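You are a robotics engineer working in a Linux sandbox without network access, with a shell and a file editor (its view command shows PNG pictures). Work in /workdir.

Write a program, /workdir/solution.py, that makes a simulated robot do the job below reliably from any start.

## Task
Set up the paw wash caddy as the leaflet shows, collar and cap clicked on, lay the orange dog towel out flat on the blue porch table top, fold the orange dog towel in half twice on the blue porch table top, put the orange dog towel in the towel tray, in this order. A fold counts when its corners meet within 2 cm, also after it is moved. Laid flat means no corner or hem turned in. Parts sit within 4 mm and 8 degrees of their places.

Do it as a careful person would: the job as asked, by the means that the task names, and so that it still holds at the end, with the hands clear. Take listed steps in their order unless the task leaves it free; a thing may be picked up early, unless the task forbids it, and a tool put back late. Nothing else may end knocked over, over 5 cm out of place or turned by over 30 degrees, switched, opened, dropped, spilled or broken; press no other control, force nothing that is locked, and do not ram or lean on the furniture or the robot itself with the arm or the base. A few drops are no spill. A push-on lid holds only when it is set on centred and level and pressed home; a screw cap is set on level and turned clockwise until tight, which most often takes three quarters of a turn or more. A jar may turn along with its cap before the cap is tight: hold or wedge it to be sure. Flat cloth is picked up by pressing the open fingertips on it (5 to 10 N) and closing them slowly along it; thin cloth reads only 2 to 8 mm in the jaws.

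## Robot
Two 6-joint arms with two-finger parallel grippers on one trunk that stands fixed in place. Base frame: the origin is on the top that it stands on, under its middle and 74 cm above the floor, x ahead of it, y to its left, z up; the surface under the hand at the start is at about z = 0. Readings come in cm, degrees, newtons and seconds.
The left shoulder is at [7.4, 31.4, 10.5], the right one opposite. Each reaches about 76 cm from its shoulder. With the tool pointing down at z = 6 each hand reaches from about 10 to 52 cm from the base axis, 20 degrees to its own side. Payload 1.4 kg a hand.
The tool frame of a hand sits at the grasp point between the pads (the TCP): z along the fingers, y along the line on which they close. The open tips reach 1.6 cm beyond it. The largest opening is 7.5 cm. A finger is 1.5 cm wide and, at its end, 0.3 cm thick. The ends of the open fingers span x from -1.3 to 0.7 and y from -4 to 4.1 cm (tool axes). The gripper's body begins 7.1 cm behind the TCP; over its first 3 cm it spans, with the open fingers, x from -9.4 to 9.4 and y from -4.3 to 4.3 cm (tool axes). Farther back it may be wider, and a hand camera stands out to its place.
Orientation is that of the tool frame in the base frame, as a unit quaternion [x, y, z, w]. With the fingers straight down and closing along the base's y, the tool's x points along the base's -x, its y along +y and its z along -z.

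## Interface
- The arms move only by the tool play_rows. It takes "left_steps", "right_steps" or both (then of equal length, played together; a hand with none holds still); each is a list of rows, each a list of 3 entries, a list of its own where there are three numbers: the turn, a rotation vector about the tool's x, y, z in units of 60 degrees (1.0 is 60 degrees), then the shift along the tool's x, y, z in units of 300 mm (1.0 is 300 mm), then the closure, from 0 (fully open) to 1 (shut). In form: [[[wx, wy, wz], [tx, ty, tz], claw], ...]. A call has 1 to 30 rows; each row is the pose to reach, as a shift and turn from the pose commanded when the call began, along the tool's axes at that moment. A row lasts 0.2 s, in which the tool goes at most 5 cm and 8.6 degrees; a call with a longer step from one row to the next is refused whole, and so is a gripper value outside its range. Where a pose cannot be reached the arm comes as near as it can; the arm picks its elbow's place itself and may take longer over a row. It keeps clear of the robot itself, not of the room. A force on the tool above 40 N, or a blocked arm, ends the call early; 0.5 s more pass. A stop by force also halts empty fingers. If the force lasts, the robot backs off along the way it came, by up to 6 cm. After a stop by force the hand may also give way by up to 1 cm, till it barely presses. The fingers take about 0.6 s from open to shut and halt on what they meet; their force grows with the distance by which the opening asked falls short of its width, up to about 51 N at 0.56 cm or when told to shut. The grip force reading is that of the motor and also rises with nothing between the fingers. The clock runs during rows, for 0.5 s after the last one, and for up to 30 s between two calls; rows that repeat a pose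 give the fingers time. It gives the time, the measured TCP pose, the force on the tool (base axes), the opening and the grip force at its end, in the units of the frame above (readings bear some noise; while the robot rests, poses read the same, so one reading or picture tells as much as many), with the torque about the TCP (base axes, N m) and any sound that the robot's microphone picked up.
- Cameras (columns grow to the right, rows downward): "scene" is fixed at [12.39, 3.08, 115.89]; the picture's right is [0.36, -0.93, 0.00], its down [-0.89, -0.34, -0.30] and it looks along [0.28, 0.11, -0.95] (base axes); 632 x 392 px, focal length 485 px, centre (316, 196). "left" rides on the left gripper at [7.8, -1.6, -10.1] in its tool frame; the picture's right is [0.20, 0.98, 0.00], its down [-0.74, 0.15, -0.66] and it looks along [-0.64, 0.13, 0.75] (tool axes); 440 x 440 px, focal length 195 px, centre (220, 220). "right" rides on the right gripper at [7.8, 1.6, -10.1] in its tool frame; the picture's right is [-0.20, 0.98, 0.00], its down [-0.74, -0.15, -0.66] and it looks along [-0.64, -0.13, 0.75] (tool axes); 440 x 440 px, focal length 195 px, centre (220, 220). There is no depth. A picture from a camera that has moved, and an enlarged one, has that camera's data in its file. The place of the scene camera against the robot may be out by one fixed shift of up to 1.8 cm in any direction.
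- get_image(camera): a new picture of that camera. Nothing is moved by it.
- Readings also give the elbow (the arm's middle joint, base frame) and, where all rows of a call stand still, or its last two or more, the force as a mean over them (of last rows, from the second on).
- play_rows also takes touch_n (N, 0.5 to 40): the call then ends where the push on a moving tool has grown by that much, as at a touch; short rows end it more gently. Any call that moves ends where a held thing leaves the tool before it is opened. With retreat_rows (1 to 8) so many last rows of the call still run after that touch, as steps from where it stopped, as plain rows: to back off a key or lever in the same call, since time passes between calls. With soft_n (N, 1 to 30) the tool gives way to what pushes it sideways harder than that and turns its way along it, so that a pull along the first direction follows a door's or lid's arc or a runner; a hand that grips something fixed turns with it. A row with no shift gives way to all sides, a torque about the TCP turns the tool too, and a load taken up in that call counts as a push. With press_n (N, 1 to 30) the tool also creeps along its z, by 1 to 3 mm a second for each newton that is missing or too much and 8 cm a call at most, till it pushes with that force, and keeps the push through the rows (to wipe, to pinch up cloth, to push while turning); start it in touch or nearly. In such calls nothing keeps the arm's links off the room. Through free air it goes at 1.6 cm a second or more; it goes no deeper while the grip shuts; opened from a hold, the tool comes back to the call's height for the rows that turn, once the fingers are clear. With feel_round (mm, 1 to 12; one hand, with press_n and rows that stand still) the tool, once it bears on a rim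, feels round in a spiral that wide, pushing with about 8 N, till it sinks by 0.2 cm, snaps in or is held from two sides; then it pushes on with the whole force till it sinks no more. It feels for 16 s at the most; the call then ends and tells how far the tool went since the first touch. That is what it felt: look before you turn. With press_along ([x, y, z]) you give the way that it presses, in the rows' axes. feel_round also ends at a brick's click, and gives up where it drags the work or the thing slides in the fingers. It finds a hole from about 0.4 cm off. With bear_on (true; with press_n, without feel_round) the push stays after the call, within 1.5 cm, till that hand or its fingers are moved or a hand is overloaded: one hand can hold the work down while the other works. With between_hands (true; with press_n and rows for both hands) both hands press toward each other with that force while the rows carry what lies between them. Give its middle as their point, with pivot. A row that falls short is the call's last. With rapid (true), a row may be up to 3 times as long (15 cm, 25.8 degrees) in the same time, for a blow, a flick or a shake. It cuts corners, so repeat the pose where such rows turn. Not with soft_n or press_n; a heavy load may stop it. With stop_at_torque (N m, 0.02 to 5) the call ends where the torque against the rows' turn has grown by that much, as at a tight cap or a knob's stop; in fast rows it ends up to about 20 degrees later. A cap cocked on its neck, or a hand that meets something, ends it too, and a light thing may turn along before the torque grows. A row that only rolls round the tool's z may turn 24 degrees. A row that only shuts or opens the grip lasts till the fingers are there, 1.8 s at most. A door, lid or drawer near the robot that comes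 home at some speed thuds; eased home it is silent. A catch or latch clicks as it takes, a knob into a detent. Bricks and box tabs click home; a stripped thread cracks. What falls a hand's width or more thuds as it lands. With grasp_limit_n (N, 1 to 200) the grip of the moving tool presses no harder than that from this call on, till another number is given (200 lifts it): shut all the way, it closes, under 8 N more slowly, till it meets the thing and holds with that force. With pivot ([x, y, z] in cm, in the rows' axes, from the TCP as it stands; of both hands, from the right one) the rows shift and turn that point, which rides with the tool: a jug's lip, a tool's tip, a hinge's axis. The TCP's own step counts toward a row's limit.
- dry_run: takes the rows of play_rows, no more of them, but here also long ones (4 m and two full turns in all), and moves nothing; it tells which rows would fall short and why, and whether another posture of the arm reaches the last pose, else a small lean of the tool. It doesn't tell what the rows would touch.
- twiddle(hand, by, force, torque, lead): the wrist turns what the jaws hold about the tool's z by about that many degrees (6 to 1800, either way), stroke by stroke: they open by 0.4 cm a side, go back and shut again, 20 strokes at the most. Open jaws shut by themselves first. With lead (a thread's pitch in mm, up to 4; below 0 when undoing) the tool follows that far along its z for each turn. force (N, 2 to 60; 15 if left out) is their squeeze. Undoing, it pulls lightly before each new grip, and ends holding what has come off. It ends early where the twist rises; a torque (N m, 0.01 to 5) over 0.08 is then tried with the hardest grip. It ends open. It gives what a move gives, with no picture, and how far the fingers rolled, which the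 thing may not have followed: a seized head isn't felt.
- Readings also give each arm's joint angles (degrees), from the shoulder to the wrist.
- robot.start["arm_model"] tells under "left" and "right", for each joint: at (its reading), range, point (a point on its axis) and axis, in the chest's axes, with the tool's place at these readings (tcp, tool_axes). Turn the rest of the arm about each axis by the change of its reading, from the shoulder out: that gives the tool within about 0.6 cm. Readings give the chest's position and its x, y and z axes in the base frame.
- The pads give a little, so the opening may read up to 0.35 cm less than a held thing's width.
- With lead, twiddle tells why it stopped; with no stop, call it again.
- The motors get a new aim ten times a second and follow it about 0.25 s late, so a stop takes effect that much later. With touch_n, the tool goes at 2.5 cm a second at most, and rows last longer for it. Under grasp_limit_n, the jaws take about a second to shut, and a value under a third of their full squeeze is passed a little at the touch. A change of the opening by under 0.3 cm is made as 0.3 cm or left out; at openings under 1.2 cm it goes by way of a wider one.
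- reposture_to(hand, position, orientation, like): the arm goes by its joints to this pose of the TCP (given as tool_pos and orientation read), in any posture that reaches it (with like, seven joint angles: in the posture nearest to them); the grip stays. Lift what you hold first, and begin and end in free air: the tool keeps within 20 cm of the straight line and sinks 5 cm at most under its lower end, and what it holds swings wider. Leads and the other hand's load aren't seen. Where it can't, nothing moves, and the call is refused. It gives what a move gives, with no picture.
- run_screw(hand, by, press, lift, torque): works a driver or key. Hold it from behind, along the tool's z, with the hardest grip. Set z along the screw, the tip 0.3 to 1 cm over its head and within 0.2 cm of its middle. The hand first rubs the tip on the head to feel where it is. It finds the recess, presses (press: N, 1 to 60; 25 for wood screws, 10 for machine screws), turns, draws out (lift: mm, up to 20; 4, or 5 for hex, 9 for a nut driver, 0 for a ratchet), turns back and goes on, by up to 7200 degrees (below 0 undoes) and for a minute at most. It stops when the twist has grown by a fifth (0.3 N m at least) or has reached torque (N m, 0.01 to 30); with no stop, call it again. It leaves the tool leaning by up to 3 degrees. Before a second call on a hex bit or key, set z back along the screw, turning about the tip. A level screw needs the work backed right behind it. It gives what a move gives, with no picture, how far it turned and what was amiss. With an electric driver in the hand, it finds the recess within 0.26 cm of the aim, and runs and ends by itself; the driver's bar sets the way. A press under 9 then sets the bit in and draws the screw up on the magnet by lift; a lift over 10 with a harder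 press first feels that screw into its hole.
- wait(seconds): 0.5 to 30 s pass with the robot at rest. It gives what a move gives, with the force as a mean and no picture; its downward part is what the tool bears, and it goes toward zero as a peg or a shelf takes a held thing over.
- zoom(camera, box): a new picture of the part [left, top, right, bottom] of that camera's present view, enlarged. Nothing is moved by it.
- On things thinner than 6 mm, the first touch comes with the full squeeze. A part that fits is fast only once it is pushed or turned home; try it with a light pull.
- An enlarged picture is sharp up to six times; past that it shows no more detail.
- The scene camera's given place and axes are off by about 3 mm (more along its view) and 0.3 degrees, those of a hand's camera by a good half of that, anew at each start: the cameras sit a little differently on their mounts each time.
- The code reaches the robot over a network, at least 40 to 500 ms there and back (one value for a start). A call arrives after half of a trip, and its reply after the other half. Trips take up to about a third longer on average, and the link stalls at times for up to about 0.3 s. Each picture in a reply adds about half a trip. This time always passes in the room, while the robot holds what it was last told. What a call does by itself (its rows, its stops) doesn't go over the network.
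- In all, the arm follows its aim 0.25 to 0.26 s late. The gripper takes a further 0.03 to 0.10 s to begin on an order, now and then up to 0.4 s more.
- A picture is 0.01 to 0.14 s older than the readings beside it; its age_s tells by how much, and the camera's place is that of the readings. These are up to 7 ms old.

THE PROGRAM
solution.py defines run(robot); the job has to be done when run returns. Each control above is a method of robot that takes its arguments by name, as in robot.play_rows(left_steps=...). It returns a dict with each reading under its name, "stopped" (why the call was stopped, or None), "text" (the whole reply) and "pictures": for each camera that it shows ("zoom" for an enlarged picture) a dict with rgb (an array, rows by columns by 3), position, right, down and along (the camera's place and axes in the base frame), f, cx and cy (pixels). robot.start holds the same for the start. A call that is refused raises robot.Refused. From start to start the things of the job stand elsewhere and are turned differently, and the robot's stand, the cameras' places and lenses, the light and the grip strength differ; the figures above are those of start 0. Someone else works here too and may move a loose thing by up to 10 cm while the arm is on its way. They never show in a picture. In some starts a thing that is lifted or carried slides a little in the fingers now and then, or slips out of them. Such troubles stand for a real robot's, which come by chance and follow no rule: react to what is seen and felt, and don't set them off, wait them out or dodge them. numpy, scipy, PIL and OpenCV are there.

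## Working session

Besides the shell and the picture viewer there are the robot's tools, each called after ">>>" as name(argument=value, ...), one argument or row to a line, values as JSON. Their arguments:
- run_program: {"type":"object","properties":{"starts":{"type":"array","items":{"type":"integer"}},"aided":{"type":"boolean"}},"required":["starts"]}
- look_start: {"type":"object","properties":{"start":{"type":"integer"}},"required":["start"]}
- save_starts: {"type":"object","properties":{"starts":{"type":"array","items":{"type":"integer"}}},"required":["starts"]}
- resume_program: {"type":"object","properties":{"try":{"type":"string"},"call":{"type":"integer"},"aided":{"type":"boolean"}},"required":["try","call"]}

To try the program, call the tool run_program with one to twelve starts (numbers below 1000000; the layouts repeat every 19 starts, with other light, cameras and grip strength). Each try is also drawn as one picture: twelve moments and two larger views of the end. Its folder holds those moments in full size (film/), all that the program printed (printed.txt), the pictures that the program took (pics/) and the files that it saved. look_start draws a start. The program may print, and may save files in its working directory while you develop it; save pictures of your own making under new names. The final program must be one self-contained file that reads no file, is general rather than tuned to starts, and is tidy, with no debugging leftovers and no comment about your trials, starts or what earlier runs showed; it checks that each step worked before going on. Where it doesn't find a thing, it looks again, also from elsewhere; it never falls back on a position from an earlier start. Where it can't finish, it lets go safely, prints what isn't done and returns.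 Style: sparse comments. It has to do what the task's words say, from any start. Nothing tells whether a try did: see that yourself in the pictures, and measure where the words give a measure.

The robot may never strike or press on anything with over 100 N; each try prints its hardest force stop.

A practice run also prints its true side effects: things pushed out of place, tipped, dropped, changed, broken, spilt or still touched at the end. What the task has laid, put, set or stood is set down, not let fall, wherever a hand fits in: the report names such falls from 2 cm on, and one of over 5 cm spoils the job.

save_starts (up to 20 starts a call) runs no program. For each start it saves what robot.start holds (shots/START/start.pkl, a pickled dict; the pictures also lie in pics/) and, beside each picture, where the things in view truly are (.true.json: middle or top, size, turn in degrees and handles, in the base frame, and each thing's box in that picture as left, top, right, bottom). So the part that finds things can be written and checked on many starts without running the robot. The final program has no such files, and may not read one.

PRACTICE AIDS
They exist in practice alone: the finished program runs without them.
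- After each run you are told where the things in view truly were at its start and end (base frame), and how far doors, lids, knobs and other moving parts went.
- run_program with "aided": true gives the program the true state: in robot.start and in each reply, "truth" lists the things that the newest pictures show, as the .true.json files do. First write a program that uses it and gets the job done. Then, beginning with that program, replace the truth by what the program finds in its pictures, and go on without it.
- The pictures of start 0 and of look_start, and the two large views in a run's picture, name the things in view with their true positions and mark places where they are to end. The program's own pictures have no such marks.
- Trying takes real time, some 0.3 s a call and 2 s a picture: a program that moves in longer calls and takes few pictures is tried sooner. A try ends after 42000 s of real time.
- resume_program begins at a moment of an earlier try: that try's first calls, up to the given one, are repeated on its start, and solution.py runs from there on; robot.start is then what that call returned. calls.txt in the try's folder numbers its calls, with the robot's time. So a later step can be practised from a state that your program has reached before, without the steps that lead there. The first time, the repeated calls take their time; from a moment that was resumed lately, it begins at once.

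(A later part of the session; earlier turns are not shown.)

```bash
cd /workdir && cat src/g_towel.py && cat src/q_spread.py && cat src/dbg.py && cat /tmp/lib.py && cat tools/stows.py && cat tools/folds.py
```

```text
LONG, SHORT, LAYER = 41.4, 27.3, 0.6


def square_to(v):
    """The level direction a quarter turn to the left of v."""
    return np.cross(UP, v)


class Sheet:
    """The towel's outline from above, pieced together from views."""
    CELL = 0.15

    def __init__(self, xs, ys):
        self.X = np.stack(np.meshgrid(np.arange(*xs, self.CELL), np.arange(*ys, self.CELL), 0.0), -1)[:, :, 0]
        self.known = np.zeros(self.X.shape[:2], bool)
        self.red = self.known.copy()
        self.steps = np.zeros(self.known.shape, np.float32)

    def add(self, e, layers=1):
        """Fills in what this view shows of the cells that are still unknown."""
        uv = np.array([e.view.project(self.X + z * UP) for z in (0.1, LAYER * layers - 0.1)])
        new = (sample(e.free, uv).min(0) > 0.99) & ((self.X - e.view.eye) @ e.view.T[:3, 2] > 2) & ~self.known
        self.red[new] = (sample(e.maps['red'], uv).min(0) > 0.5)[new]
        shade = np.log(sample(np.float32(e.view.rgb), uv[1]) + 6).mean(2)
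        self.steps[new] = ndimage.gaussian_gradient_magnitude(shade, 2)[new] / self.CELL
        self.known |= new
        mask = cv2.morphologyEx(self.red.astype(np.uint8), cv2.MORPH_CLOSE, np.ones((5, 5)))
        contours = cv2.findContours(mask, cv2.RETR_EXTERNAL, cv2.CHAIN_APPROX_NONE)[0]
        rim = max(contours, key=cv2.contourArea, default=np.zeros((1, 1, 2), np.int32))
        mask = cv2.drawContours(0 * mask, [rim], -1, 1, -1)
        self.area = mask.sum() * self.CELL ** 2
        self.middle = self.X[mask > 0].mean(0)
        self.depth = cv2.distanceTransform(mask, cv2.DIST_L2, 5) * self.CELL
        cells = rim[::-1, 0, 1], rim[::-1, 0, 0]
        self.rim = self.X[cells]
        self.sure = ndimage.binary_erosion(self.known, iterations=3)[cells]
        return self

    def at(self, cells, P):
        return sample(cells, (P - self.X[0, 0])[..., :2] / self.CELL)

    def depth_at(self, P):
        return self.at(self.depth, P)

    def roughness(self, tip):
        """How strongly the edges of other layers show near a corner."""
        P = tip + grid((-5, 5), (-5, 5), 0.25)
        return np.percentile(np.r_[0, self.at(self.steps, P)[self.depth_at(P) > 0.9]], 95)

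    def along_rim(self, ahead):
        s = np.r_[0, np.cumsum(np.linalg.norm(self.rim - np.roll(self.rim, -1, 0), axis=1))]
        return np.stack([np.interp(s[:-1] + ahead, s[:-1], c, period=s[-1] + 1e-6) for c in self.rim.T], 1)

    def tips(self):
        """The outline's outward corners: (point, angle, whether its sides are in plain view)."""
        a, b = (unit(self.along_rim(s) - self.rim) for s in (3.0, -3.0))
        angle = np.degrees(np.arctan2(np.cross(a, b)[:, 2], (a * b).sum(1))) % 360
        sharpest = angle == ndimage.minimum_filter1d(angle, 35, mode='wrap')
        plain = ndimage.minimum_filter1d(self.sure, 15, mode='wrap')
        found = []
        for k in np.flatnonzero(sharpest & (angle < 140)):
            if all(np.linalg.norm(self.rim[k] - p) > 2 for p, _, _ in found):
                found.append((self.rim[k], angle[k], plain[k]))
        return found

    def hem(self, start, way, near, far, slack):
        """Fits a straight piece of the outline near the line from `start` along `way`: a point and a direction."""
        P = self.rim[self.sure] - start
        s, off = P @ way, P @ square_to(way)
        tangent = unit(self.along_rim(0.6) - self.along_rim(-0.6))[self.sure]
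        on = (s > near) & (s < far) & (np.abs(off) < slack) & (np.abs(tangent @ way) > 0.85)
        if on.sum() * self.CELL < 1.0:
            return None
        s, off = s[on], off[on]
        line = vec(np.median(off), 0)
        for spread in (0.5, 0.25, 0.15):
            w = 1 / (1 + ((off - line[0] - line[1] * s) / spread) ** 2)
            A = np.c_[np.ones(len(s)), s]
            line = np.linalg.solve(A.T @ (A * w[:, None]) + np.diag([0, 8.0]), A.T @ (w * off))
        return start + line[0] * square_to(way), unit(way + line[1] * square_to(way))

    def corner(self, guess, a, b, slack=1.8, reach=6.0):
        """Where the two hems meet that run from about `guess` along a and b, or None."""
        for slack in (slack, 0.7):
            hems = [self.hem(guess, way, 0.6, reach, slack) for way in (a, b)]
            if hems[0] is None or hems[1] is None:
                return None
            (p, a), (q, b) = hems
            guess = p + a * np.cross(q - p, b)[2] / np.cross(a, b)[2]
        return guess

    def box(self):
        """The least rectangle round the outline: its corners (near left, far left, far right, near right)."""
        P = cv2.boxPoints(cv2.minAreaRect(self.rim[:, :2].astype(np.float32)))
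        P = np.c_[P, np.zeros(4)][np.argsort(-np.arctan2(*(P - P.mean(0)).T[::-1]))]
        ahead = [unit(P[(k + 1) % 4] - P[k])[0] for k in range(4)]
        return np.roll(P, -np.argmax(ahead), 0)

    def corners(self):
        """The box's corners, each set where its own two hems meet, or None if one of them is missing."""
        P = self.box()
        C = [self.corner(P[k], unit(P[k - 1] - P[k]), unit(P[k - 3] - P[k]), 2.5) for k in range(4)]
        return None if any(c is None for c in C) else np.array(C)

    def is_flat(self):
        """Tells if the outline is that of the whole towel, with no corner or hem turned in."""
        C = self.corners()
        if C is None:
            return False
        lengths = np.sort(np.linalg.norm(C - np.roll(C, 1, 0), axis=1)) - [SHORT, SHORT, LONG, LONG]
        blunt = np.linalg.norm(self.rim - C[:, None], axis=2).min(1).max()
        dent = np.max(np.min([(self.rim - C[k]) @ square_to(unit(C[k - 1] - C[k])) for k in range(4)], 0))
        dbg('flat?', C[:, :2].round(1).tolist(), lengths, round(blunt, 2), round(dent, 2), round(self.area / LONG / SHORT, 3))  #DBG
        return lengths.min() > -1.7 and lengths.max() < 2 and blunt < 0.8 and dent < 1.5 and self.area > 0.96 * LONG * SHORT

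    def ledge(self):
        """How far within the outline the hems of upper layers lie."""
        return np.sort(np.r_[np.zeros(30), self.depth[self.steps > 0.35]])[-30]

    def is_folded(self, long, short):
        """Tells if the outline is a rectangle of about this size, its long sides from left to right."""
        C = self.corners()
        if C is None:
            return False
        more = np.linalg.norm(C - np.roll(C, 1, 0), axis=1) - [long, short, long, short]
        dbg('folded?', C[:, :2].round(1).tolist(), more, round(self.area / long / short, 3), 'ledge', round(self.ledge(), 1))  #DBG
        return more.min() > -2.5 and (more < [2.2, 1.6, 2.2, 1.6]).all() and self.area > 0.88 * long * short

    def pairs(self):
        """Pairs of corners to lift the towel by, rated: far apart is good, the ends of a long hem are best."""
        tips = [(p, np.interp(angle, [20, 40, 70, 80, 102, 112, 135], [0.4, 0.7, 0.8, 1, 1, 0.6, 0.1]) * (1 if plain else 0.6)
                 * np.interp(self.roughness(p), [0.2, 0.6], [1, 0.7])) for p, angle, plain in self.tips()]
        edges = np.float32((self.depth < 1.5) | ndimage.maximum_filter(self.steps > 0.35, 17))
        out = []
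        for (p, a), (q, b) in itertools.combinations(tips, 2):
            far = np.linalg.norm(p - q)
            edge = self.at(edges, p + np.linspace(0.1, 0.9, 20)[:, None] * (q - p)).mean()
            hem = np.interp(far - LONG, [-10, -1.2, 0.8, 3], [0, 1, 1, 0]) * a * b * np.interp(edge, [0.5, 0.95], [0.15, 1])
            if far > 14:
                out.append((far / 10 + (a + b) / 2 + 3 * hem, p, q))
        return out

    def pinch_spot(self, tip, way, span, edge):
        """The point nearest to a corner for one fingertip such that the other, `span` along `way`, is on cloth too."""
        P = tip + grid((-8, 8), (-8, 8), 0.25)
        P = P[(self.depth_at(P + span * way) > 0.9) & (self.depth_at(P) > 1.5) & (self.depth_at(P + span / 2 * way) > 1.3)
              & (P[:, 0] + min(0, span * way[0]) > edge)]
        return P[np.linalg.norm(P + span / 2 * way - tip, axis=1).argmin()] if len(P) else None
ALONG, ACROSS = vec(1, 0, 0), vec(0, 1, 0)
HANG = 30.0
THICK = 0.58
TILT = -1.5


class Spreader(Draper):
    """Lays the towel out flat: again and again it is lifted by two corners, pulled taut and laid down."""

    def choose_place(self):
        """The middle of the flat towel's near hem: by the table's edge, between the caddy and the tray."""
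        self.park(self.arms, TOWEL_AREA)
        X = grid((8, 34), (-20, 20), 0.25).reshape(161, -1, 3)
        t = sample(tints(self.look().rgb), self.cameras['scene'].at(self.survey.scene()).project(X)) - self.tables['scene']
        on_top = np.median(t[..., 1] - t[..., 0], 0) > -0.2
        self.edge = X[0, np.argmax(ndimage.minimum_filter1d(on_top, 9, origin=-4)), 0]
        between = (self.outline('caddy')[:, 1].min() + self.outline('tray')[:, 1].max()) / 2
        self.home = vec(np.clip(self.edge + 2.5, 20.5, 26), between, 0)
        dbg('edge', self.edge, self.home)  #DBG
        self.posts['towel'] = (37, 0, 32, 5.5)

    def lay_route(self, outward, margin, half):
        """Where the middle between the hands passes: first where the towel is pulled taut, then down to the top."""
        if outward:
            start = vec(max(24, self.home[0] + 1.5), self.home[1], 0)
            return [start + x * ALONG + z * UP for x, z in ((8, HANG - 1), (0, 27), (1, 21), (12, 11), (22, 3), (27.5, 0.9))]
        start = self.home + 31 * ALONG
        end = self.home + margin * ALONG + max(0.0, half + 4 - LONG / 2) * ACROSS
        return [start + t * (end - start) + z * UP for t, z in ((0, HANG), (0.03, 22), (0.45, 11), (0.8, 3), (1, 0.9))]

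    def apart(self, poses):
        """The least distance between the two arms with the hands at these poses."""
        postures = {arm: arm.ik(T, margin=0) for arm, T in poses.items()}
        (a, r), (b, s) = (join(self.hand(arm, q, SPAN), arm.links(q)) for arm, q in postures.items())
        return (np.linalg.norm(a[:, None] - b, axis=2) - r[:, None] - s).min()

    def can_lay(self, arm, R, outward):
        """Tells if the hand, turned by R, gets along the route and keeps clear of things at its end."""
        route = [c + arm.out * 18.5 * ACROSS for c in self.lay_route(outward, 3, 18.5)]
        if any(abs(wrap(heading(-R[:, 0]) - arm.bearing(p))) > 100 for p in route):
            return False
        try:
            path = [arm.ik(self.leaning(arm, p, R)) for p in route[:2] + route[-2:]]
        except Failed:
            return False
        return self.clear(arm, path, 2.0, ['towel']) > 0.3

    def hanging(self, stops, turns):
        """Poses for both hands. stops: (middle, half the distance of the hands, how far their line is still to turn)."""
        return {arm: [self.leaning(arm, c + arm.out * h * toward(90 - a), about(UP, -a) @ turns[arm]) for c, h, a in stops]
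                for arm in self.arms}

    def lift_route(self, tips, outward):
        """The stops from these two points of the towel up to where it is pulled taut."""
        middle, line = tips.mean(0), tips[0] - tips[1]
        half, swing = np.hypot(*line[:2]) / 2, 90 - heading(line)
        top = self.lay_route(outward, 0, half)[0]
        away = max(0.0, 27 - tips[:, 0].min()) * ALONG
        lifted = middle + away + (HANG - 6) * UP
        return ([(c, half, swing) for c in (middle + 4 * UP, middle + 0.7 * away + 14 * UP, lifted)]
                + [(lifted + t * (top - lifted), half, (1 - t) * swing) for t in (0.33, 0.67, 1)])

    def plan_lift(self, sheet, ends, whim):
        """Pinches at these two corners from which the towel can be laid, or None."""
        ends = sorted(ends, key=lambda p: -p[1])
        far, v = np.linalg.norm(ends[0] - ends[1]), unit(ends[0] - ends[1])
        outward = (sheet.middle - ends[0]) @ square_to(v) > 4 and far < LONG + 2
        grasps, turns = {}, {}
        for arm, tip in zip(self.arms, ends):
            options = []
            for off in sorted((0, 20, -20, 45, -45, 70, -70), key=lambda a: abs(a) + 100 * whim * self.dice.normal()):
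                way = toward(heading(arm.out * v) + off)
                p = sheet.pinch_spot(tip, way, SPAN, self.edge + 2)
                for rating, R in [] if p is None else self.stances(arm, p + SPAN / 2 * way, way, TILT, 0)[:4]:
                    level = hand_pose(p, heading(-R[:, 0]) + 90 - heading(v), 0)[:3, :3]
                    if self.can_lay(arm, level, outward):
                        options.append((rating - 0.012 * abs(off) - 0.3 * np.linalg.norm(p + SPAN / 2 * way - tip), (p, R, way), level))
                        break
                if options and max(o[0] for o in options) > 0.2 - 2 * whim:
                    break
            if not options or max(o[0] for o in options) < -2.5:
                return None
            _, grasps[arm], turns[arm] = max(options, key=lambda o: o[0])
        stops = self.lift_route(np.array([p for p, _, _ in grasps.values()]), outward)
        try:
            poses = self.hanging(stops + [(self.lay_route(outward, 5, 0)[-1], stops[0][1] + 1, 0)], turns)
        except Failed:
            return None
        if min(self.apart(dict(zip(poses, pair))) for pair in zip(*poses.values())) < 4.5:
            return None
        return grasps, turns, outward

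    def hang_and_lay(self, grasps, turns, outward, margin):
        """Gives how thick the cloth was in each hand."""
        left, right = self.arms
        self.hover(grasps, SPAN, 2.5)
        self.pinch(grasps)
        thickness = {arm: arm.opening for arm in self.arms}
        stops = self.lift_route(np.array([self.tip(left), self.tip(right)]), outward)
        top, half, swing = stops[-1][0], stops[0][1], stops[0][2]
        self.carry(self.hanging(stops, turns), 3.5)
        while half < 22:
            asked = half + 1.8
            self.carry(self.hanging([(top, asked, 0)], turns), 1.0)
            half = (self.tip(left) - self.tip(right))[1] / 2
            dbg('stretch', round(asked, 1), round(half, 1), left.force[1], right.force[1], left.opening, right.opening)  #DBG
            if half < asked - 0.8:
                break
        half = min(half - 0.5, 19) if outward else half - 0.5
        self.carry(self.hanging([(c, half, 0) for c in self.lay_route(outward, margin, half)[1:]], turns), 2.8)
        self.let_go({arm: about(UP, swing) @ grasps[arm][2] for arm in self.arms})
        return thickness

    def lies_ready(self, sheet):
        if not sheet.is_flat():
            return False
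        near = sheet.corners()[[0, 3]] - self.home - np.outer([1, -1], LONG / 2 * ACROSS)
        return -2 < near[:, 0].min() and near[:, 0].max() < 10 and np.ptp(near[:, 0]) < 4 and np.abs(near[:, 1]).max() < 2.8

    def fetch(self, sheet):
        """Lifts the towel by one corner and draws it out where both hands reach it."""
        options = []
        for (tip, _, _), arm, way in itertools.product(sheet.tips(), self.arms, map(toward, range(0, 360, 45))):
            p = sheet.pinch_spot(tip, way, SPAN, self.edge + 2)
            for rating, R in [] if p is None else self.stances(arm, p + SPAN / 2 * way, way, TILT, 0)[:1]:
                options.append((rating + 0.05 * np.linalg.norm(p - sheet.middle) - 0.3 * np.linalg.norm(p - tip), arm, (p, R, way)))
        if not options:
            raise Failed('the towel is out of reach')
        _, arm, grasp = max(options, key=lambda o: o[0])
        self.hover({arm: grasp}, SPAN, 2.5)
        self.pinch({arm: grasp})
        top = self.home + 26 * ALONG - 4 * arm.out * ACROSS + HANG * UP
        away = max(0.0, 27 - grasp[0][0]) * ALONG
        self.lead_through({arm: [grasp[0] + t * away + z * UP for t, z in ((0, 4), (0.7, 14), (1, HANG - 6))]}, {arm: grasp[1]}, 3.0)
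        self.lead_through({arm: [top]}, {arm: hand_pose(top, arm.bearing(top), 0)[:3, :3]}, 3.0)
        self.free_hands()

    def next_lift(self, sheet, shunned, whim):
        """Lifts the towel by the best two corners in reach. shunned: spots that did no good, each with its weight."""
        def blame(p):
            return sum(weight for spot, weight in shunned if np.linalg.norm(spot - p) < 5)

        pairs = [(rating + whim * self.dice.normal() - blame(p) - blame(q), sorted((p, q), key=lambda c: -c[1]))
                 for rating, p, q in sheet.pairs()]
        for rating, ends in sorted(pairs, key=lambda o: -o[0])[:10]:
            plan = self.plan_lift(sheet, ends, min(0.5, max(map(blame, ends))))
            dbg('pair', round(rating, 1), *ends, np.linalg.norm(ends[0] - ends[1]), plan and ('outward' if plan[2] else 'toward'))  #DBG
            if plan:
                owed = [blame(p) for p in ends]
                shunned += [(p, 0.3) for p in ends]
                thickness = self.hang_and_lay(*plan, 3 if rating > 6.5 else 5)
                shunned[:] = [(self.tip(arm) * [1, 1, 0] + arm.out * ACROSS, 0.7 * old + (0.9 if thickness[arm] > THICK else 0.25))
                              for arm, old in zip(self.arms, owed)]
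                return
        shunned.clear()
        self.fetch(sheet)

    def spread(self):
        shunned = []
        for attempt in range(30):
            try:
                sheet = self.see_towel()
                if self.lies_ready(sheet):
                    return sheet
                dbg_keep(self, 'spread')  #DBG
                self.next_lift(sheet, shunned, np.clip(0.12 * (attempt - 4), 0, 0.8))
            except Failed as why:
                print('Spreading the towel goes on after this:', why)
                dbg('FAILED', why)  #DBG
        raise Failed('the towel does not lie flat')
import pickle, os, json, time as _time
_LOG = open('log.txt', 'w')
_STATE = {'n': 0, 'truth': {}, 't0': _time.time(), 'time': 0}
np.set_printoptions(suppress=True, linewidth=200, precision=2)


def dbg(*a):
    print(f"[{_STATE['n']} t={_STATE['time']:.0f} r={_time.time()-_STATE['t0']:.0f}]", *a, file=_LOG, flush=True)


def dbg_call(body, name, args, reply):
    _STATE['n'] += 1
    _STATE['time'] = reply.get('time', _STATE['time'])
    for t in reply.get('truth', []) or []:
        _STATE['truth'][t['name']] = t
    _STATE['reply'] = reply
    if 'left_moment' in reply:
        _STATE.setdefault('trace', []).append((_STATE['n'], name, [(a.aim.copy(), a.q.copy(), a.force.copy(), np.array(reply[a.side + '_moment']), a.opening) for a in body.arms]))
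    known = ('stopped', 'text', 'time', 'truth', 'pictures', 'taken', 'chest position', 'chest axes')
    known += ('stops so far',)
    extra = {k: v for k, v in reply.items() if k not in known and not k.startswith(('left_', 'right_')) and 'joints allow' not in k and 'times; it has' not in k}
    if reply.get('stopped') or extra:
        dbg('   reply', name, reply.get('stopped'), extra)


def truth(name):
    for k, t in _STATE['truth'].items():
        if name in k:
            return t


def dbg_img(name, img):
    cv2.imwrite(f"d{_STATE['n']:04d}_{name}.jpg", np.ascontiguousarray(img[..., ::-1]), [cv2.IMWRITE_JPEG_QUALITY, 88])


def dbg_save(name, obj):
    pickle.dump(obj, open(f"d{_STATE['n']:04d}_{name}.pkl", 'wb'))


def _register():
    import sys, types
    m = types.ModuleType('<run_path>')
    m.__dict__.update({k: v for k, v in globals().items() if isinstance(v, type)})
    sys.modules['<run_path>'] = m


def dbg_keep(w, name):
    _register()
    robot, w.robot = w.robot, None
    pickle.dump((w, _STATE['n'], _STATE['truth']), open(f"ck_{name}_{_STATE['n']}.pkl", 'wb'))
    w.robot = robot


def dbg_resume(robot, path, cls=None):
    _register()
    w, _STATE['n'], _STATE['truth'] = pickle.load(open('/workdir/runs/' + path, 'rb'))
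    w.robot = robot
    if hasattr(w.survey, 'caddies'):
        w.survey.places = w.survey.__dict__.pop('caddies')
        w.marks, w.index = {'caddy': Caddy(w.filled), 'tray': Tray()}, {'caddy': len(w.survey.places) - 1}
    if cls:
        w.__class__ = cls
    return w


def dbg_part(name, view, items):
    im = np.ascontiguousarray(view.rgb).copy()
    for part, T in items:
        P = (part.edges if hasattr(part, 'edges') else part.outline)(apply(inv(T), view.eye))[0]
        for u in view.project(apply(T, P)):
            cv2.circle(im, (int(round(u[0] * 4)), int(round(u[1] * 4))), 3, (255, 255, 0), -1, cv2.LINE_AA, 2)
    dbg_img(name, im)


def tilt(T):
    return np.degrees(turn_of(T[:3, :3]))[:2] if abs(T[2, 2]) < 0 else np.degrees(np.arcsin(T[:2, 2]))


def dbg_off(w, name, T):
    t, c = truth({'balm': 'balm stick'}.get(name, name)), truth('caddy')
    if t is None or c is None:
        return None
    return apply(inv(w.caddy), apply(T, PARTS[name].height / 2 * UP)) - (np.array(t['centre']) - np.array(c['centre']) * [1, 1, 0])


def dbg_towel(w, name='', box=None):
    v = w.look(None, box if box is not None else grid((18, 60), (-26, 22), 6, 2.0), 0)
    dbg_img('towel_' + name, v.rgb)
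    t = truth('dog towel')
    if t:
        c = np.array(t['own_corners'])
        dbg('towel', name, c.tolist(), 'open', t['lies_open'], 'top', t['top_z'], 'sides', np.linalg.norm(c - np.roll(c, 1, 0), axis=1))
    return v


def dbg_corners():
    return np.array(truth('dog towel')['own_corners']) * [1, 1, 0] + [.35, .4, 0]


AREA = np.array([(x, y, 2.0) for x in range(22, 59, 6) for y in range(-26, 23, 6)])


def dbg_sheet(w, s, e):
    X = s.X[::2, ::2][int(26/.3):int(90/.3), int(3/.3):int(50/.3)]
    im = np.ascontiguousarray(sample(e.view.rgb, e.view.project(X + 0.3 * UP)))
    px = lambda p: tuple(((p - X[0, 0])[:2] / .3).round().astype(int).tolist())
    for p, k in zip(s.rim[::3], s.sure[::3]):
        if not k:
            cv2.circle(im, px(p), 1, (0, 0, 255), -1)
    for p, a, pl in s.tips():
        cv2.circle(im, px(p), 3, (0, 255, 0), 1)
    dbg_img('sheet', im.transpose(1, 0, 2)[::-1, ::-1])
    t = truth('dog towel')
    if t:
        dbg('towel', np.array(t['own_corners']).tolist(), 'open', t['lies_open'], 'top', t['top_z'])


def dbg_auto(robot, cls):
    import glob
    best = []
    for f in glob.glob('/workdir/runs/*/ck_*.pkl'):
        n = f[:-4].split('_')[-1]
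        try:
            times = dict(l.split()[:2] for l in open(os.path.dirname(f) + '/calls.txt') if l[0].isdigit())
            best.append((round(abs(float(times[n]) - robot.start['time']), 1), -os.path.getmtime(f), f))
        except Exception:
            pass
    d, _, f = min(best)
    w = dbg_resume(robot, f[len('/workdir/runs/'):], cls)
    _STATE['from'] = os.path.basename(f).split('_')[1]
    dbg('resumed', f[len('/workdir/runs/'):], d)
    return w


def dbg_state(w, name, pic=True):
    if pic:
        dbg_img('towel_' + name, w.look(None, grid((20, 54), (-46, 38), 6, 2.0) if name.startswith('tray') else grid((20, 46), (-24, 36), 6, 2.0), 0).rgb)
    t = truth('dog towel')
    if t:
        c = np.array(t['own_corners'])
        dbg('TOWEL', name, c.tolist(), 'top', t['top_z'])
        if name[:4] in ('half', 'quar', 'tray'):
            d = c[:, :2]
            dbg('   A-B', d[0] - d[1], 'D-C', d[3] - d[2], *(('B-C', d[1] - d[2], 'A-D', d[0] - d[3], 'max', np.linalg.norm(d[:, None] - d, axis=2).max().round(2)) if name[:4] != 'half' else ()))


def dbg_corner(view, sheet, seen, z, arm):
    im = np.ascontiguousarray(view.rgb).copy()
    for u in view.project(sheet.rim[sheet.sure][::2] + z * UP):
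        cv2.circle(im, (int(u[0]), int(u[1])), 1, (255, 255, 0), -1)
    if seen is not None:
        u = view.project(seen + z * UP)
        cv2.circle(im, (int(u[0]), int(u[1])), 6, (0, 255, 0), 1)
    dbg_img('corner_' + (arm.side if arm else 'scene'), im)
def peek(w, arm, at, yaw, name, dist=12, pitch=32, z=5.0, pad=7):
    spot = at * [1, 1, 0] - dist * toward(yaw) + z * UP
    for dy in (0, 15, -15, 30, -30):
        q = arm.ik(hand_pose(spot, yaw + dy, pitch))
        if q is not None:
            w.travel(arm, q, 0)
            dbg_img(name, w.look(arm, at * [1, 1, 0] + 1.5 * UP, pad).rgb)
            return
    dbg('no peek', name)


def pat(w, arm, spots, across, span, z, force):
    for p in spots:
        R = w.stances(arm, p, across, 0)[0][1]
        if arm.pose()[2, 3] > 12 or np.linalg.norm(w.tip(arm)[:2] - p[:2]) > 6:
            w.travel(arm, arm.ik(w.leaning(arm, p + 8 * UP, R)), 1 - span / OPEN)
        w.carry({arm: [tip_pose(p + 5.5 * UP, R)]}, 2.0)
        w.pin({arm: (p - across * span / 2, R, across)}, span, force, z)
        dbg('pat', w.tip(arm) - p, arm.force)
        w.carry({arm: [tip_pose(p + 5.5 * UP, R)]}, 2.0)
    w.withdraw(arm)


def params():
    lines = open('/tmp/queue.txt').read().strip().split('\n')
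    open('/tmp/queue.txt', 'w').write('\n'.join(lines[1:]))
    P = eval('dict(' + lines[0] + ')')
    dbg('PARAMS', P)
    for k, v in P.items():
        if k[:5] == 'scoop':
            SCOOPS[int(k[5])] = v
        elif k[:6] == 'stroke':
            STROKES[int(k[6])] = v
        elif k.isupper():
            globals()[k] = v
    return P


import sys,re,glob,ast,numpy as np
np.set_printoptions(suppress=True,precision=1,floatmode='fixed',linewidth=200,sign=' ')
runs=sorted(glob.glob('/workdir/runs/*'))
runs=runs[-int(sys.argv[1][1:]):] if sys.argv[1][0]=='-' else [r for r in runs if re.search(sys.argv[1],r)]
for R in runs:
    order=[0,1,2,3]; Q=None; g=''
    for l in open(R+'/log.txt'):
        if 'PARAMS' in l: print(l.split('] ',1)[1].strip()[:170])
        if re.search(r'\] (grip|opening)',l): g+=' '+l.split()[-1]
        if 'Error' in l or 'Failed:' in l: print(l.strip()[:150])
        m=re.search(r'TOWEL (\w+) (\[\[.*\]\])',l)
        if not m: continue
        c=np.array(ast.literal_eval(m.group(2))); st=m.group(1)
        if st=='flat': order=[int(np.argmax((c-c.mean(0))[:,:2]@d)) for d in ([-1,1],[1,1],[1,-1],[-1,-1])]
        P=c[order][:,:2]; P=P-P.mean(0); mx=np.linalg.norm(P[:,None]-P,axis=2).max()
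        if st=='quarter': Q,mq,g=P,mx,''
        if st=='tray' and Q is not None:
            P=np.c_[-P[:,1],P[:,0]]
            print(R.split('/')[-1],'%.2f -> %.2f'%(mq,mx),'du',(P-Q)[:,0],'dv',(P-Q)[:,1],'z',c[order][:,2],'grip',g)
import sys,re,glob,ast,numpy as np
np.set_printoptions(suppress=True,precision=1,floatmode='fixed',linewidth=200,sign=' ')
pat=sys.argv[1]; verbose=len(sys.argv)>2
for R in sorted(glob.glob(f'/workdir/runs/{pat}*')):
    order=None; print('==',R.split('/')[-1])
    for l in open(R+'/log.txt'):
        n=(l[1:].split() or [""])[0]
        m=re.search(r'TOWEL (\w+) (\[\[.*\]\])',l)
        if m:
            c=np.array(ast.literal_eval(m.group(2))); st=m.group(1)
            if st=='flat':
                mid=c.mean(0); order=[int(np.argmax((c-mid)[:,:2]@d)) for d in ([-1,1],[1,1],[1,-1],[-1,-1])]; stage=0
                continue
            if order is None: continue
            A,B,C,D=c[order][:,:2]
            if st=='half': stage=1
            if stage==0 and not verbose: continue
            if st in('shut','drag','down','again') and not verbose: continue
            P=np.array([A,B,C,D]); mx=np.linalg.norm(P[:,None]-P,axis=2).max()
            if st=='tray': A,B,C,D=[np.array([-p[1],p[0]]) for p in (A,B,C,D)]
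            print(f'{n:>5} {st:8}','A-B',A-B,'D-C',D-C,*(('A-C',A-C,'B-C',B-C,'max %.2f'%mx) if mx<12 else ()),'z',c[order][:,2])
        elif order is not None and re.search(r'true\?|FAILED the (corner|towel slip)' if not verbose else r'true\?|FAILED|\] grip|a_eff',l):
            print('        ',re.sub(r'(\d\.\d\d)\d+',r'\1',l.split('] ',1)[1].strip())[:120])
        if 'flat?' in l: order=None
```

```bash
cd /workdir && cat src/n_fit.py
```

```text
# For each part: what it goes on, the height of its foot there, and the height at which it enters.
SEATS = {'washer': (None, CADDY_FLOOR, CADDY_TOP), 'liner': ('washer', 0.3, 8.2), 'collar': ('washer', 6.85, 8.2),
         'soap': (None, CADDY_FLOOR, CADDY_TOP), 'brush': (None, CADDY_FLOOR, CADDY_TOP),
         'balm': (None, CADDY_FLOOR, CADDY_TOP), 'cap': ('balm', 5.8, 7.5)}
LIDS = ('collar', 'cap')
SQUEEZE = {'liner': 11, 'cap': 30}
# Parts go in aslant, from a little behind their seats, so that their lowest edge finds the way.
LEAN = {'collar': 8.0, 'cap': 16.0}
BEHIND = {'collar': 0.3, 'cap': 0.35}
SCAN_SPOTS = [(-35, 23, 19, 14), (0, 21, 19, 14), (40, 23, 19, 14), (25, 34, 19, 20), (-20, 34, 19, 20)]


class Fitter(Worker):
    """Puts the caddy's parts together with the left hand."""

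    def __init__(self, robot):
        super().__init__(robot)
        self.places = {}
        self.held = None
        self.squash = 0.0
        self.done = []

    def note(self, name, T):
        part = PARTS[name]
        self.places[name] = T
        self.posts[name] = (T[0, 3], T[1, 3], part.radius, T[2, 3] + part.height)
        if self.lies(name):
            self.posts[name] = [(*c[:2], part.radius, 2 * part.radius) for c in part.balls(T)[0]]

    def lies(self, name):
        return self.places[name][2, 2] < 0.5

    def forget(self, name):
        self.places.pop(name, None)
        self.posts.pop(name, None)

    def blockers(self):
        return join(self.robot_balls(), *[PARTS[name].balls(T) for name, T in self.places.items()])

    def loose(self):
        return [name for name in PARTS if name not in self.filled and not (self.held and self.held[0] == name)]

    def hold(self, name, grip):
        self.held = name and (name, grip)
        self.load[self.left] = PARTS[name].balls(grip) if name else NOTHING

    def mask(self, *but):
        """A test for points hidden by the robot, the caddy or parts other than these."""
        balls = join(*[b for arm in self.arms for b in (self.hand(arm, loaded=False), arm.links())])
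        others = {name: T for name, T in self.places.items() if name not in but}
        if self.held and self.held[0] not in but:
            others[self.held[0]] = self.left.pose() @ self.held[1]

        def test(view, X):
            out = hidden(view, X, balls)
            for name, T in others.items():
                if np.linalg.norm(T[:2, 3] - X[:, :2].mean(0)) < 25:
                    out |= PARTS[name].covers(T, view.eye, X, 0.15)
            way = view.eye - X
            at = apply(inv(self.caddy), X + way * ((CADDY_TOP - X[:, 2]) / way[:, 2])[:, None])
            return out | (X[:, 2] < CADDY_TOP + 0.1) & (np.abs(at[:, :2]).max(1) < CADDY_SIDE / 2 + 0.3)
        return test

    @staticmethod
    def ends(name, T):
        return apply(T, [(0, 0, 0), (0, 0, PARTS[name].height)])

    def overview(self):
        return [self.evidence(None, grid((20, 58), (y - 19, y + 19), 19, 5.0), 2) for y in (14, 48)]

    def scan(self, upset=False):
        """Finds every loose part, with the scene camera and the left hand's camera. After an upset some may lie."""
        arm = self.left
        for attempt in range(3):
            self.posts['unknown'] = PARTS_BLANKET
            views = []
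            for bearing, radius, height, pitch in SCAN_SPOTS:
                bearing += (0, 14, -14)[attempt]
                self.travel(arm, arm.ik(hand_pose(arm.base + radius * toward(bearing) + height * UP, bearing, pitch)))
                views.append(self.evidence(arm))
            self.park([arm], PARTS_AREA)
            views += self.overview()
            for name in self.filled:
                for e in views:
                    e.explain(PARTS[name], self.places[name])
            spots = grid((14, 62), (-12, 72), 0.6)
            spots = spots[np.abs(apply(inv(self.caddy), spots)[:, :2]).max(1) > CADDY_SIDE / 2 + 0.5]
            missing = []
            for name in self.loose():
                self.forget(name)
                spot, score = search_standing(views, PARTS[name], spots)
                T = upright(spot)
                dbg('scan', name, spot, round(score, 2))  #DBG
                if upset or attempt:
                    fallen, rival = search_lying(views, PARTS[name], spots)
                    dbg('scan lying', name, fallen[:3, 3], heading(fallen[:3, 2]), round(rival, 2))  #DBG
                    if rival > score + 0.05 and name not in LIDS:
                        T, score = fallen, rival
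                if score < 0.55 - 0.08 * attempt:
                    missing.append(name)
                    continue
                self.note(name, T)
                for e in views:
                    e.explain(PARTS[name], self.places[name])
            self.posts['towel'] = carve(views, 'towel', (20, 64), (-26, 30), 8)
            self.fence_caddy()
            if not missing:
                del self.posts['unknown']
                return
        raise Failed('not found: ' + ', '.join(missing))

    def fence_caddy(self):
        self.posts['caddy'] = np.c_[apply(self.caddy, grid((-6, 6), (-6, 6), 2))[:, :2], [(1.8, CADDY_TOP)] * 49]
        for name in self.filled:
            self.note(name, upright(self.seat(name)[0]))

    def undisturbed(self):
        """Tells if no loose part is seen to be missing from its place."""
        views = self.overview() + [self.evidence(self.left)]
        for name in self.loose():
            own = [copy.copy(e) for e in views]
            for e in own:
                e.free = e.free.copy()
                for other, T in self.places.items():
                    if other != name:
                        e.explain(PARTS[other], T)
            T = self.places[name]
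            score, seen = rate_all(own, PARTS[name], T[:3, :3], T[:3, 3] + grid((-0.6, 0.6), (-0.6, 0.6), 0.6))
            if seen.min() > 0.5 and score.max() < 0.2:
                dbg('gone', name, score.max(), seen.min())  #DBG
                return False
        return True

    def seat(self, name):
        """Where a part's foot is to end, and the height at which it enters."""
        base, depth, rim = SEATS[name]
        if base is None:
            return apply(self.caddy, HOLES[name][:2] + (depth,)), rim
        return apply(self.places[base], depth * UP), self.places[base][2, 3] + rim

    @staticmethod
    def span(name):
        return min(OPEN, 2 * PARTS[name].radius + 1.8)

    @staticmethod
    def stance(foot, yaw, lean=0.0):
        """The pose of a part that faces along yaw, with its foot swung ahead by lean."""
        return frame(foot, turn([0, 0, np.radians(yaw)]) @ turn([0, -np.radians(lean), 0]))

    @staticmethod
    def grip_pose(name, pitch):
        """The hand's pose in the axes of the part; the pads' lowest corners come to lie by its axis."""
        part, t = PARTS[name], np.radians(pitch)
        back = 0.8 * (1.6 * np.sin(t) - 0.5 * np.cos(t))
        return hand_pose(vec(-back, 0, part.grip), 0, pitch)

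    def grasps(self, name, foot, grip, lift, ignore, lean=0, margin=6):
        """Ways for the hand to hold a part that stands at `foot`, best first: (rating, yaw)."""
        arm, out = self.left, []
        others = join(NOTHING, *[PARTS[other].balls(T) for other, T in self.places.items() if other not in ignore])
        for swing in range(-100, 101, 10):
            yaw = arm.bearing(foot) + swing
            q = arm.ik(self.stance(foot, yaw) @ grip, margin=margin * (3 if lean > 0 else 1))
            high = None if q is None else arm.ik(self.stance(foot + lift * UP, yaw, lean) @ grip, q, margin=margin - 1)
            if high is not None:
                path = [q, (q + high) / 2, high]
                room = self.clear(arm, path, self.span(name), ignore + ['towel'])
                room = min(room, self.clear(arm, path, self.span(name), ignore) + 1.0)
                hides = hidden(self.cameras['left'].at(arm.camera(q)), foot + PARTS[name].skin[0], others).mean()
                out.append((min(room, 1.5) - 3 * max(0, 0.5 - room) - 0.006 * abs(swing) - 1.5 * hides, yaw))
        return sorted(out, reverse=True)

    def ways_in(self, name, grip, margin=6):
        foot, rim = self.seat(name)
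        base = [SEATS[name][0], 'liner'] if SEATS[name][0] else []
        return self.grasps(name, foot, grip, rim - foot[2] + 2.0, [name] + base, LEAN.get(name, -11.0), margin)

    def plan(self, name):
        """The pitch and heading of the hand for taking a part, so that it can also set it in."""
        options = []
        for pitch in range(20, 49, 4):
            take = self.grasps(name, self.places[name][:3, 3], self.grip_pose(name, pitch), 5, [name])
            put = take and self.ways_in(name, self.grip_pose(name, pitch - 2))
            if put:
                options.append((take[0][0] + put[0][0] - 0.02 * pitch, pitch, take[0][1]))
        if not options:
            raise Failed(f'the {name} is out of reach')
        dbg('plan', name, np.array(max(options)))  #DBG
        return max(options)[1:]

    def sight_part(self, name, reach=0.0):
        """Looks at a part on the table with the hand's camera. Notes its pose and tells if it is there."""
        part, T = PARTS[name], self.places[name]
        e = self.evidence(self.left, self.ends(name, T), part.radius + 1 + reach)
        for other, place in self.places.items():
            if other != name and np.linalg.norm(place[:2, 3] - e.view.eye[:2]) < np.linalg.norm(T[:2, 3] - e.view.eye[:2]):
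                e.explain(PARTS[other], place)
        near = self.ends(name, T).mean(0) * [1, 1, 0] + grid((-reach, reach), (-reach, reach), 0.3)
        if reach and self.lies(name):
            T = search_lying([e], part, near, heading(T[:3, 2]) + vec(-15, 0, 15))[0]
        elif reach:
            T = upright(search_standing([e], part, near)[0])
        spread = (0.05, 1, 1, 8, 0, 0) if self.lies(name) else (1, 1, 0.05, 0, 0, 0)
        T, matched, _ = fit_part(e.view, part, T, spread, self.mask(name))
        score = rate_all([e], part, T[:3, :3], T[None, :3, 3])[0][0]
        dbg('see', name, T[:3, 3] - self.places[name][:3, 3], round(matched, 2), round(score, 2))  #DBG
        dbg_part('see_' + name, e.view, [(part, T)])  #DBG
        if matched < (0.3 if score > 0.55 else 0.45) or score < (0.25 if reach else 0.05):
            return False
        self.note(name, T)
        return True

    def holds(self):
        return bool(self.held) and self.left.claw > 0.9 and self.left.opening > PARTS[self.held[0]].width - 1.0

    def sight_held(self):
        """Fits the held part anew, as it may have slid or swung in the fingers."""
        arm, (name, grip) = self.left, self.held
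        part, T = PARTS[name], arm.pose() @ grip
        if not self.holds():
            raise Failed(f'the {name} slipped out of the fingers')
        e = self.evidence(arm, self.ends(name, T), part.radius + 2)
        centre, guesses = apply(T, part.grip * UP), []
        slides = grid((-1.5, 1.5), (-2.4, 2.4), 0.3)[:, [0, 2, 1]]
        for swing in range(-42, 43, 3):
            R = T[:3, :3] @ turn([0, np.radians(swing), 0])
            spots = centre + (slides - part.grip * UP) @ R.T
            score = rate_all([e], part, R, spots)[0] - 0.01 * np.linalg.norm(slides, axis=1) - 0.001 * abs(swing)
            guesses.append((score.max(), frame(spots[score.argmax()], R)))
        mask, slid = self.mask(name), max(guesses, key=lambda g: g[0])[1]
        fits = [fit_part(e.view, part, G, (play, 0.03, play, 0.3, 3, 0), mask, 0.5, self.squash)
                for G, play in ((T, 0.03), (T, 0.4), (slid, 0.4))]
        now = fits[np.argmax([f[1] for f in fits] - vec(0, 0.06, 0.08))][0]
        D = inv(T) @ now  #DBG
        dbg('held', name, D[:3, 3], tilt(D), np.array([f[1] for f in fits]), 'true', dbg_off(self, name, now))  #DBG
        dbg_part('held_' + name, e.view, [(part, now)])  #DBG
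        self.hold(name, inv(arm.pose()) @ now)

    def sight_end(self, name):
        """Looks at one end of a lying part; of the cups, only that tells which end is the open one."""
        arm, part, T = self.left, PARTS[name], self.places[name]
        options = []
        for end, swing, height in itertools.product((0, 1), (0, 30, -30, 55, -55), (10, 15, 20)):
            centre, out = self.ends(name, T)[end], (2 * end - 1) * T[:3, 2]
            q = arm.ik(hand_pose(centre + height * UP + 0.6 * (height - 13) * out, heading(-out) + swing, 25), margin=5)
            if q is not None and self.clear(arm, [q], OPEN) > 1.5:
                options.append((unit(arm.camera(q)[:3, 3] - centre) @ out - 0.01 * height, end, q))
        if not options:
            raise Failed(f'the {name} lies out of sight')
        _, end, q = max(options, key=lambda o: o[0])
        self.travel(arm, q, 0)
        if not self.sight_part(name, 1.5):
            raise Failed(f'the {name} was moved')
        T = self.places[name]
        view = self.look(arm, self.ends(name, T)[end], part.radius + 1)
        rim, within = (sample(tones(view.rgb)[..., 2], view.project(apply(T, ring(k * part.radius, end * part.height)[0])))
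                       for k in (0.89, 0.5))
        dbg('end', end, np.median(rim - within), np.std(within), np.std(rim)); dbg_part('end', view, [(part, T)])  #DBG
        if name in ('washer', 'liner') and (np.median(rim - within) > 0.15) != end:
            self.note(name, lying(self.ends(name, T).mean(0), heading(-T[:3, 2]), part))

    def pick_up(self, name):
        """Takes a lying part, if possible with the hand leaning so that it can stand the part up."""
        arm, part = self.left, PARTS[name]
        levels = min(part.grip, part.height - 1.6), part.height / 2, 1.8

        def grasp(level, back, pitch, above):
            T = self.places[name]
            tip = apply(T, level * UP) * [1, 1, 0] + (max(0.4, part.radius - 1.3) + above) * UP
            return tip_pose(tip, hand_pose(tip, heading(T[:3, 2]) + back, pitch)[:3, :3])

        self.sight_end(name)
        options = []
        for way in itertools.product(levels, (0, 180), (0, 10, -10, 20, -30, -34, -26)):
            path = [arm.ik(grasp(*way, above), margin=5) for above in (0, 3)]
            if all(q is not None for q in path):
                room = self.clear(arm, path, self.span(name), [name])
                options.append((min(room, 0.8) + (way[:2] == (levels[0], 0) and way[2] < -20) - 0.005 * len(options), way))
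        if not options or max(options)[0] < -0.5:
            raise Failed(f'the {name} lies out of reach')
        way = max(options)[1]
        dbg('lying plan', name, max(options))  #DBG
        self.travel(arm, self.upward(arm, arm.ik(grasp(*way, 3), margin=2), 2 * part.radius + 4.5), 1 - self.span(name) / OPEN)
        if not self.sight_part(name, 1.0):
            raise Failed(f'the {name} was moved')
        self.move(arm, grasp(*way, 3), grasp(*way, 1), speed=1.5)
        self.arrive(arm, grasp(*way, 0), UP)
        self.close_on(name, self.places[name], (0.06, 0.5, 0.5, 4, 0.7))

    def close_on(self, name, T, spread):
        """Grips a part whose pose is about T, and lifts it."""
        arm, part = self.left, PARTS[name]
        self.grip(arm, 0, 1, grasp_limit_n=SQUEEZE.get(name, 40))
        dbg('grip', arm.opening, part.width, _STATE['reply']['left_gripper_force'])  #DBG
        if abs(arm.opening - part.width) > 0.9:
            raise Failed(f'the fingers missed the {name}')
        view = self.look(arm, self.ends(name, T), part.radius + 1)
        T, matched, self.squash = fit_part(view, part, T, spread + (4 if name in SQUEEZE else 1,), self.mask(name))
        dbg('gripped', T[:3, 3] - self.places[name][:3, 3], tilt(T), round(matched, 2), round(self.squash, 1), dbg_off(self, name, T))  #DBG
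        dbg_part('gripped_' + name, view, [(part, T)])  #DBG
        self.hold(name, inv(arm.pose()) @ T)
        self.forget(name)
        self.move(arm, shifted(arm.pose(), 3 * UP), speed=1.5)
        self.sight_held()

    def take(self, name, wary):
        """Takes a part; one that lies is stood up first."""
        arm, part = self.left, PARTS[name]
        for attempt in range(3):
            if self.lies(name):
                self.pick_up(name)
                self.set_down()
        if self.lies(name):
            raise Failed(f'the {name} could not be stood up')
        pitch, yaw = self.plan(name)

        def grasp(above=0.0):
            return self.stance(self.places[name][:3, 3] * [1, 1, 0] + above * UP, yaw) @ self.grip_pose(name, pitch)

        above = min(5.0, part.height - part.grip + 3.2)
        self.travel(arm, arm.ik(grasp(above), margin=2), 1 - self.span(name) / OPEN)
        if not self.sight_part(name, 1.5) or wary and not self.undisturbed():
            raise Failed('a part was moved')
        self.move(arm, grasp(above), grasp(1.0), speed=1.5)
        for attempt in range(3):
            self.arrive(arm, grasp(), UP)
            if not self.sight_part(name) and wary:
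                raise Failed(f'the {name} was moved')
            off = apply(inv(grasp()), arm.pose()[:3, 3])
            dbg('at grasp', off, gap(arm.pose(), grasp())[1])  #DBG
            if abs(off[1]) < 0.2 and np.linalg.norm(off) < 0.35:
                break
        self.close_on(name, self.stance(self.places[name][:3, 3], yaw), (0.5, 0.5, 0.06, 0.7, 0.7))

    def aim_at(self, name):
        """One look at the held part and its seat. Gives the seat as the hand's camera has it."""
        arm, base = self.left, SEATS[name][0]
        foot, rim = self.seat(name)
        self.sight_held()
        if base is None:
            view = self.look(arm, self.outline('caddy'), 1)
            fits = [fit_mark(view, self.marks['caddy'], shifted(self.caddy, d), self.blockers(), (0.6, 0.6, 0.3, 0.5, 0.5, 1))
                    for d in [0] + [0.6 * toward(a) for a in (0, 90, 180, 270)]]
            C, _, matched = fits[np.argmax([f[2] for f in fits] + vec(0.08, 0, 0, 0, 0))]
            seen = apply(C, HOLES[name][:2] + (CADDY_TOP,))
            dbg_part('caddy', view, [(self.marks['caddy'], C)])  #DBG
        else:
            view = self.look(arm, self.ends(base, self.places[base]), PARTS[base].radius + 1)
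            B, matched, _ = fit_part(view, PARTS[base], self.places[base], (0.5, 0.5, 0.1, 0.3, 0.3, 0), self.mask(base))
            seen = apply(B, SEATS[name][2] * UP)
            dbg_part('base', view, [(PARTS[base], B)])  #DBG
        dbg('seat', seen - [foot[0], foot[1], rim], round(matched, 2))  #DBG
        if matched < 0.3:
            raise Failed(f'the place for the {name} is not where it was')
        return seen

    def put(self, name):
        arm, part = self.left, PARTS[name]
        foot, rim = self.seat(name)
        mouth, depth = vec(foot[0], foot[1], rim), rim - foot[2]
        ways = self.ways_in(name, inv(self.held[1]), 5) or self.ways_in(name, inv(self.held[1]), 3)
        if not ways:
            self.set_down()
            raise Failed(f'the place for the {name} is out of reach')
        yaw = ways[0][1]
        ahead = toward(yaw)
        lean = LEAN.get(name, -11.0)

        def tool(height, forward=0.0, lean=0.0):
            """The hand's pose for the part's foot at this height over the mouth, its foot swung ahead by lean."""
            return self.stance(mouth + height * UP + forward * ahead, yaw, lean) @ inv(self.held[1])

        def offset():
            off = (arm.pose() @ self.held[1])[:3, 3] - mouth
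            return vec(off @ ahead, off @ np.cross(UP, ahead), off[2])

        dip = part.radius * np.sin(np.radians(abs(lean)))
        start = 1.2 * (name == 'collar') + 0.7 + dip
        self.travel(arm, arm.ik(tool(start + 1.2, -0.15, lean), margin=2))
        mouth = self.aim_at(name)
        self.heard = ''
        for attempt, aside in enumerate((0, 0, 0.12, -0.12)):
            behind, beyond = -BEHIND.get(name, 0.15) - 0.12 * attempt, 0.15 * (attempt + 1)
            for _ in range(4):
                self.arrive(arm, tool(start, behind, lean), UP)
                mouth = self.aim_at(name) + aside * np.cross(UP, ahead)
                dbg('hover', offset(), tilt(arm.pose() @ self.held[1]))  #DBG
                if abs(offset()[0] - behind) < 0.15 and abs(offset()[1]) < 0.1:
                    break
            inside = min(1.5, depth - 0.2)
            for T in (tool(-0.1 if name == 'cap' else dip, behind, lean), tool(-dip - 0.2, beyond, lean),
                      tool(-inside, 0.7 * beyond, 0.3 * lean * (name not in LIDS))):
                self.move(arm, T, speed=0.6)
                dbg('in', offset(), tilt(arm.pose() @ self.held[1]), arm.aim - arm.q)  #DBG
            self.sight_held()
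            dbg('entered?', offset(), tilt(arm.pose() @ self.held[1]))  #DBG
            if offset()[2] < -0.55 * inside:
                break
            self.move(arm, shifted(arm.pose(), (start + 0.5 - offset()[2]) * UP), speed=1.0)
        else:
            raise Failed(f'the {name} does not go in')
        low = -depth - 0.2 + 1.3 * (name == 'liner')
        self.move(arm, tool(max(low, -inside - 1)), tool(low), speed=0.8)
        self.sight_held()
        dbg('in', offset(), tilt(arm.pose() @ self.held[1]), 'want', low)  #DBG
        if offset()[2] > low + 1.3:
            raise Failed(f'the {name} does not go all the way in')
        if name in LIDS:
            self.press(mouth)
            dbg('in', offset(), tilt(arm.pose() @ self.held[1]), 'want', -depth)  #DBG
        self.filled.append(name)
        self.release(upright(foot))
        for attempt in range(3):
            view = self.look(arm, self.ends(name, self.places[name]), part.radius + 1)
            S, matched, _ = fit_part(view, part, self.places[name], (0.4, 0.4, 0.4, 2, 2, 0), self.mask(name))
            dbg('SEATED', name, S[:3, 3] - foot, tilt(S), round(matched, 2), self.heard, dbg_off(self, name, upright(foot)))  #DBG
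            dbg_part('seated_' + name, view, [(part, S)])  #DBG
            if matched > 0.25:
                return
            self.follow(arm, [self.upward(arm, arm.q, arm.pose()[2, 3] + 2)])
        self.filled.remove(name)
        raise Failed(f'the {name} is not seen in its place')

    def press(self, point):
        """Presses straight down at a point, ever harder, till something clicks."""
        arm = self.left
        T, rest, trim = arm.pose(), arm.aim.copy(), 0
        for force in range(4, 41, 4):
            now = arm.pose()
            off = np.r_[(T[:3, 3] - now[:3, 3]) * [1, 1, 0], np.degrees(turn_of(T[:3, :3] @ now[:3, :3].T))]
            trim = trim + 0.5 * np.linalg.solve(arm.jacobian(arm.q, now[:3, 3]), off)
            aim = rest + trim + arm.strain(arm.q, point, -force * UP)
            reply = self.play({arm: self.split(arm, [aim], 1.0)})
            dbg('press', force, arm.pose()[:3, 3] - T[:3, 3], gap(T, arm.pose())[1], arm.force, arm.aim - arm.q, self.heard)  #DBG
            if 'snap' in self.heard or 'click' in self.heard or reply['stopped']:
                break
        self.play({arm: self.split(arm, [arm.q.copy()], 1.5)})
        if 'snap' not in self.heard and 'click' not in self.heard:
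            raise Failed(f'the {self.held[0]} did not click on')

    def set_down(self):
        """Stands the held part on a free spot of the table; if the hand can't, it lays it across its reach."""
        arm, (name, grip) = self.left, self.held
        part, spots = PARTS[name], grid((26, 41), (14, 56), 3)
        posts = np.vstack([post for key, post in self.posts.items() if key != 'unknown'])
        room = (np.hypot(*(spots[:, None, :2] - posts[:, :2]).T).T - posts[:, 2]).min(1)
        options = []
        for k, swing in itertools.product(np.argsort(-room)[:12], range(-105, 106, 15)):
            yaw = arm.bearing(spots[k]) + swing
            for bonus, T in ((5, self.stance(spots[k], yaw)), (-0.1 * abs(abs(swing) - 95), lying(spots[k], yaw, part))):
                path = [arm.ik(shifted(T, z * UP) @ inv(grip), margin=5) for z in (0, 6)]
                if all(q is not None for q in path) and self.ground_room(arm, path[0]) > 0:
                    options.append((bonus + min(3, self.clear(arm, path, self.span(name), ['unknown'])) * 3 + 0.2 * min(room[k], 9)
                                    - 0.005 * abs(swing), T))
        if not options:
            raise Failed(f'there is no room to set the {name} down')
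        T = max(options, key=lambda o: o[0])[1]
        dbg('set down', T[:3, 3], T[:3, 2], max(o[0] for o in options))  #DBG
        self.travel(arm, arm.ik(shifted(T, 4 * UP) @ inv(grip)))
        for z in (1.5, -0.1):
            self.sight_held()
            self.move(arm, shifted(T, z * UP) @ inv(self.held[1]), speed=0.8)
        self.sight_held(); dbg('down', (arm.pose() @ self.held[1])[:3, 2:].T)  #DBG
        self.release(T)

    def release(self, T):
        """Lets go of the held part, whose pose is about T, and lifts the hand off it."""
        arm, (name, grip) = self.left, self.held
        part = PARTS[name]
        self.note(name, frame(np.r_[(arm.pose() @ grip)[:2, 3], T[2, 3]], T[:3, :3]))
        self.grip(arm, self.span(name), 3)
        self.hold(None, None)
        self.move(arm, shifted(arm.pose(), (3 + (part.radius if self.lies(name) else part.height - part.grip)) * UP), speed=1.5)

    def recover(self):
        """Lifts the hand clear and finds out anew where things are."""
        arm = self.left
        if not arm.synced:
            self.sync(arm)
        if not self.holds():
            self.hold(None, None)
            self.grip(arm, min(OPEN, max(arm.opening + 1.5, 4)))
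        self.follow(arm, [self.upward(arm, arm.q, h) for h in np.linspace(arm.pose()[2, 3], 19, 8)], 2.0)
        self.posts['unknown'] = PARTS_BLANKET
        self.park([arm], PARTS_AREA)
        if self.moved('caddy'):
            self.fence_caddy()
        if self.held:
            del self.posts['unknown']
        else:
            self.scan(True)

    def assemble(self):
        self.scan()
        for name in PARTS:
            for attempt in range(7):
                try:
                    if not self.held:
                        self.take(name, attempt == 0)
                    self.put(name)
                    break
                except Failed as why:
                    dbg('FAILED', name, why)  #DBG
                    dbg_img('failed', self.look(self.left).rgb)  #DBG
                    dbg_keep(self, 'failed')  #DBG
                    print(f'Fitting the {name} goes on after this:', why)
                    if name in self.filled:
                        break
                    if attempt == 6:
                        raise
                    self.recover()
```

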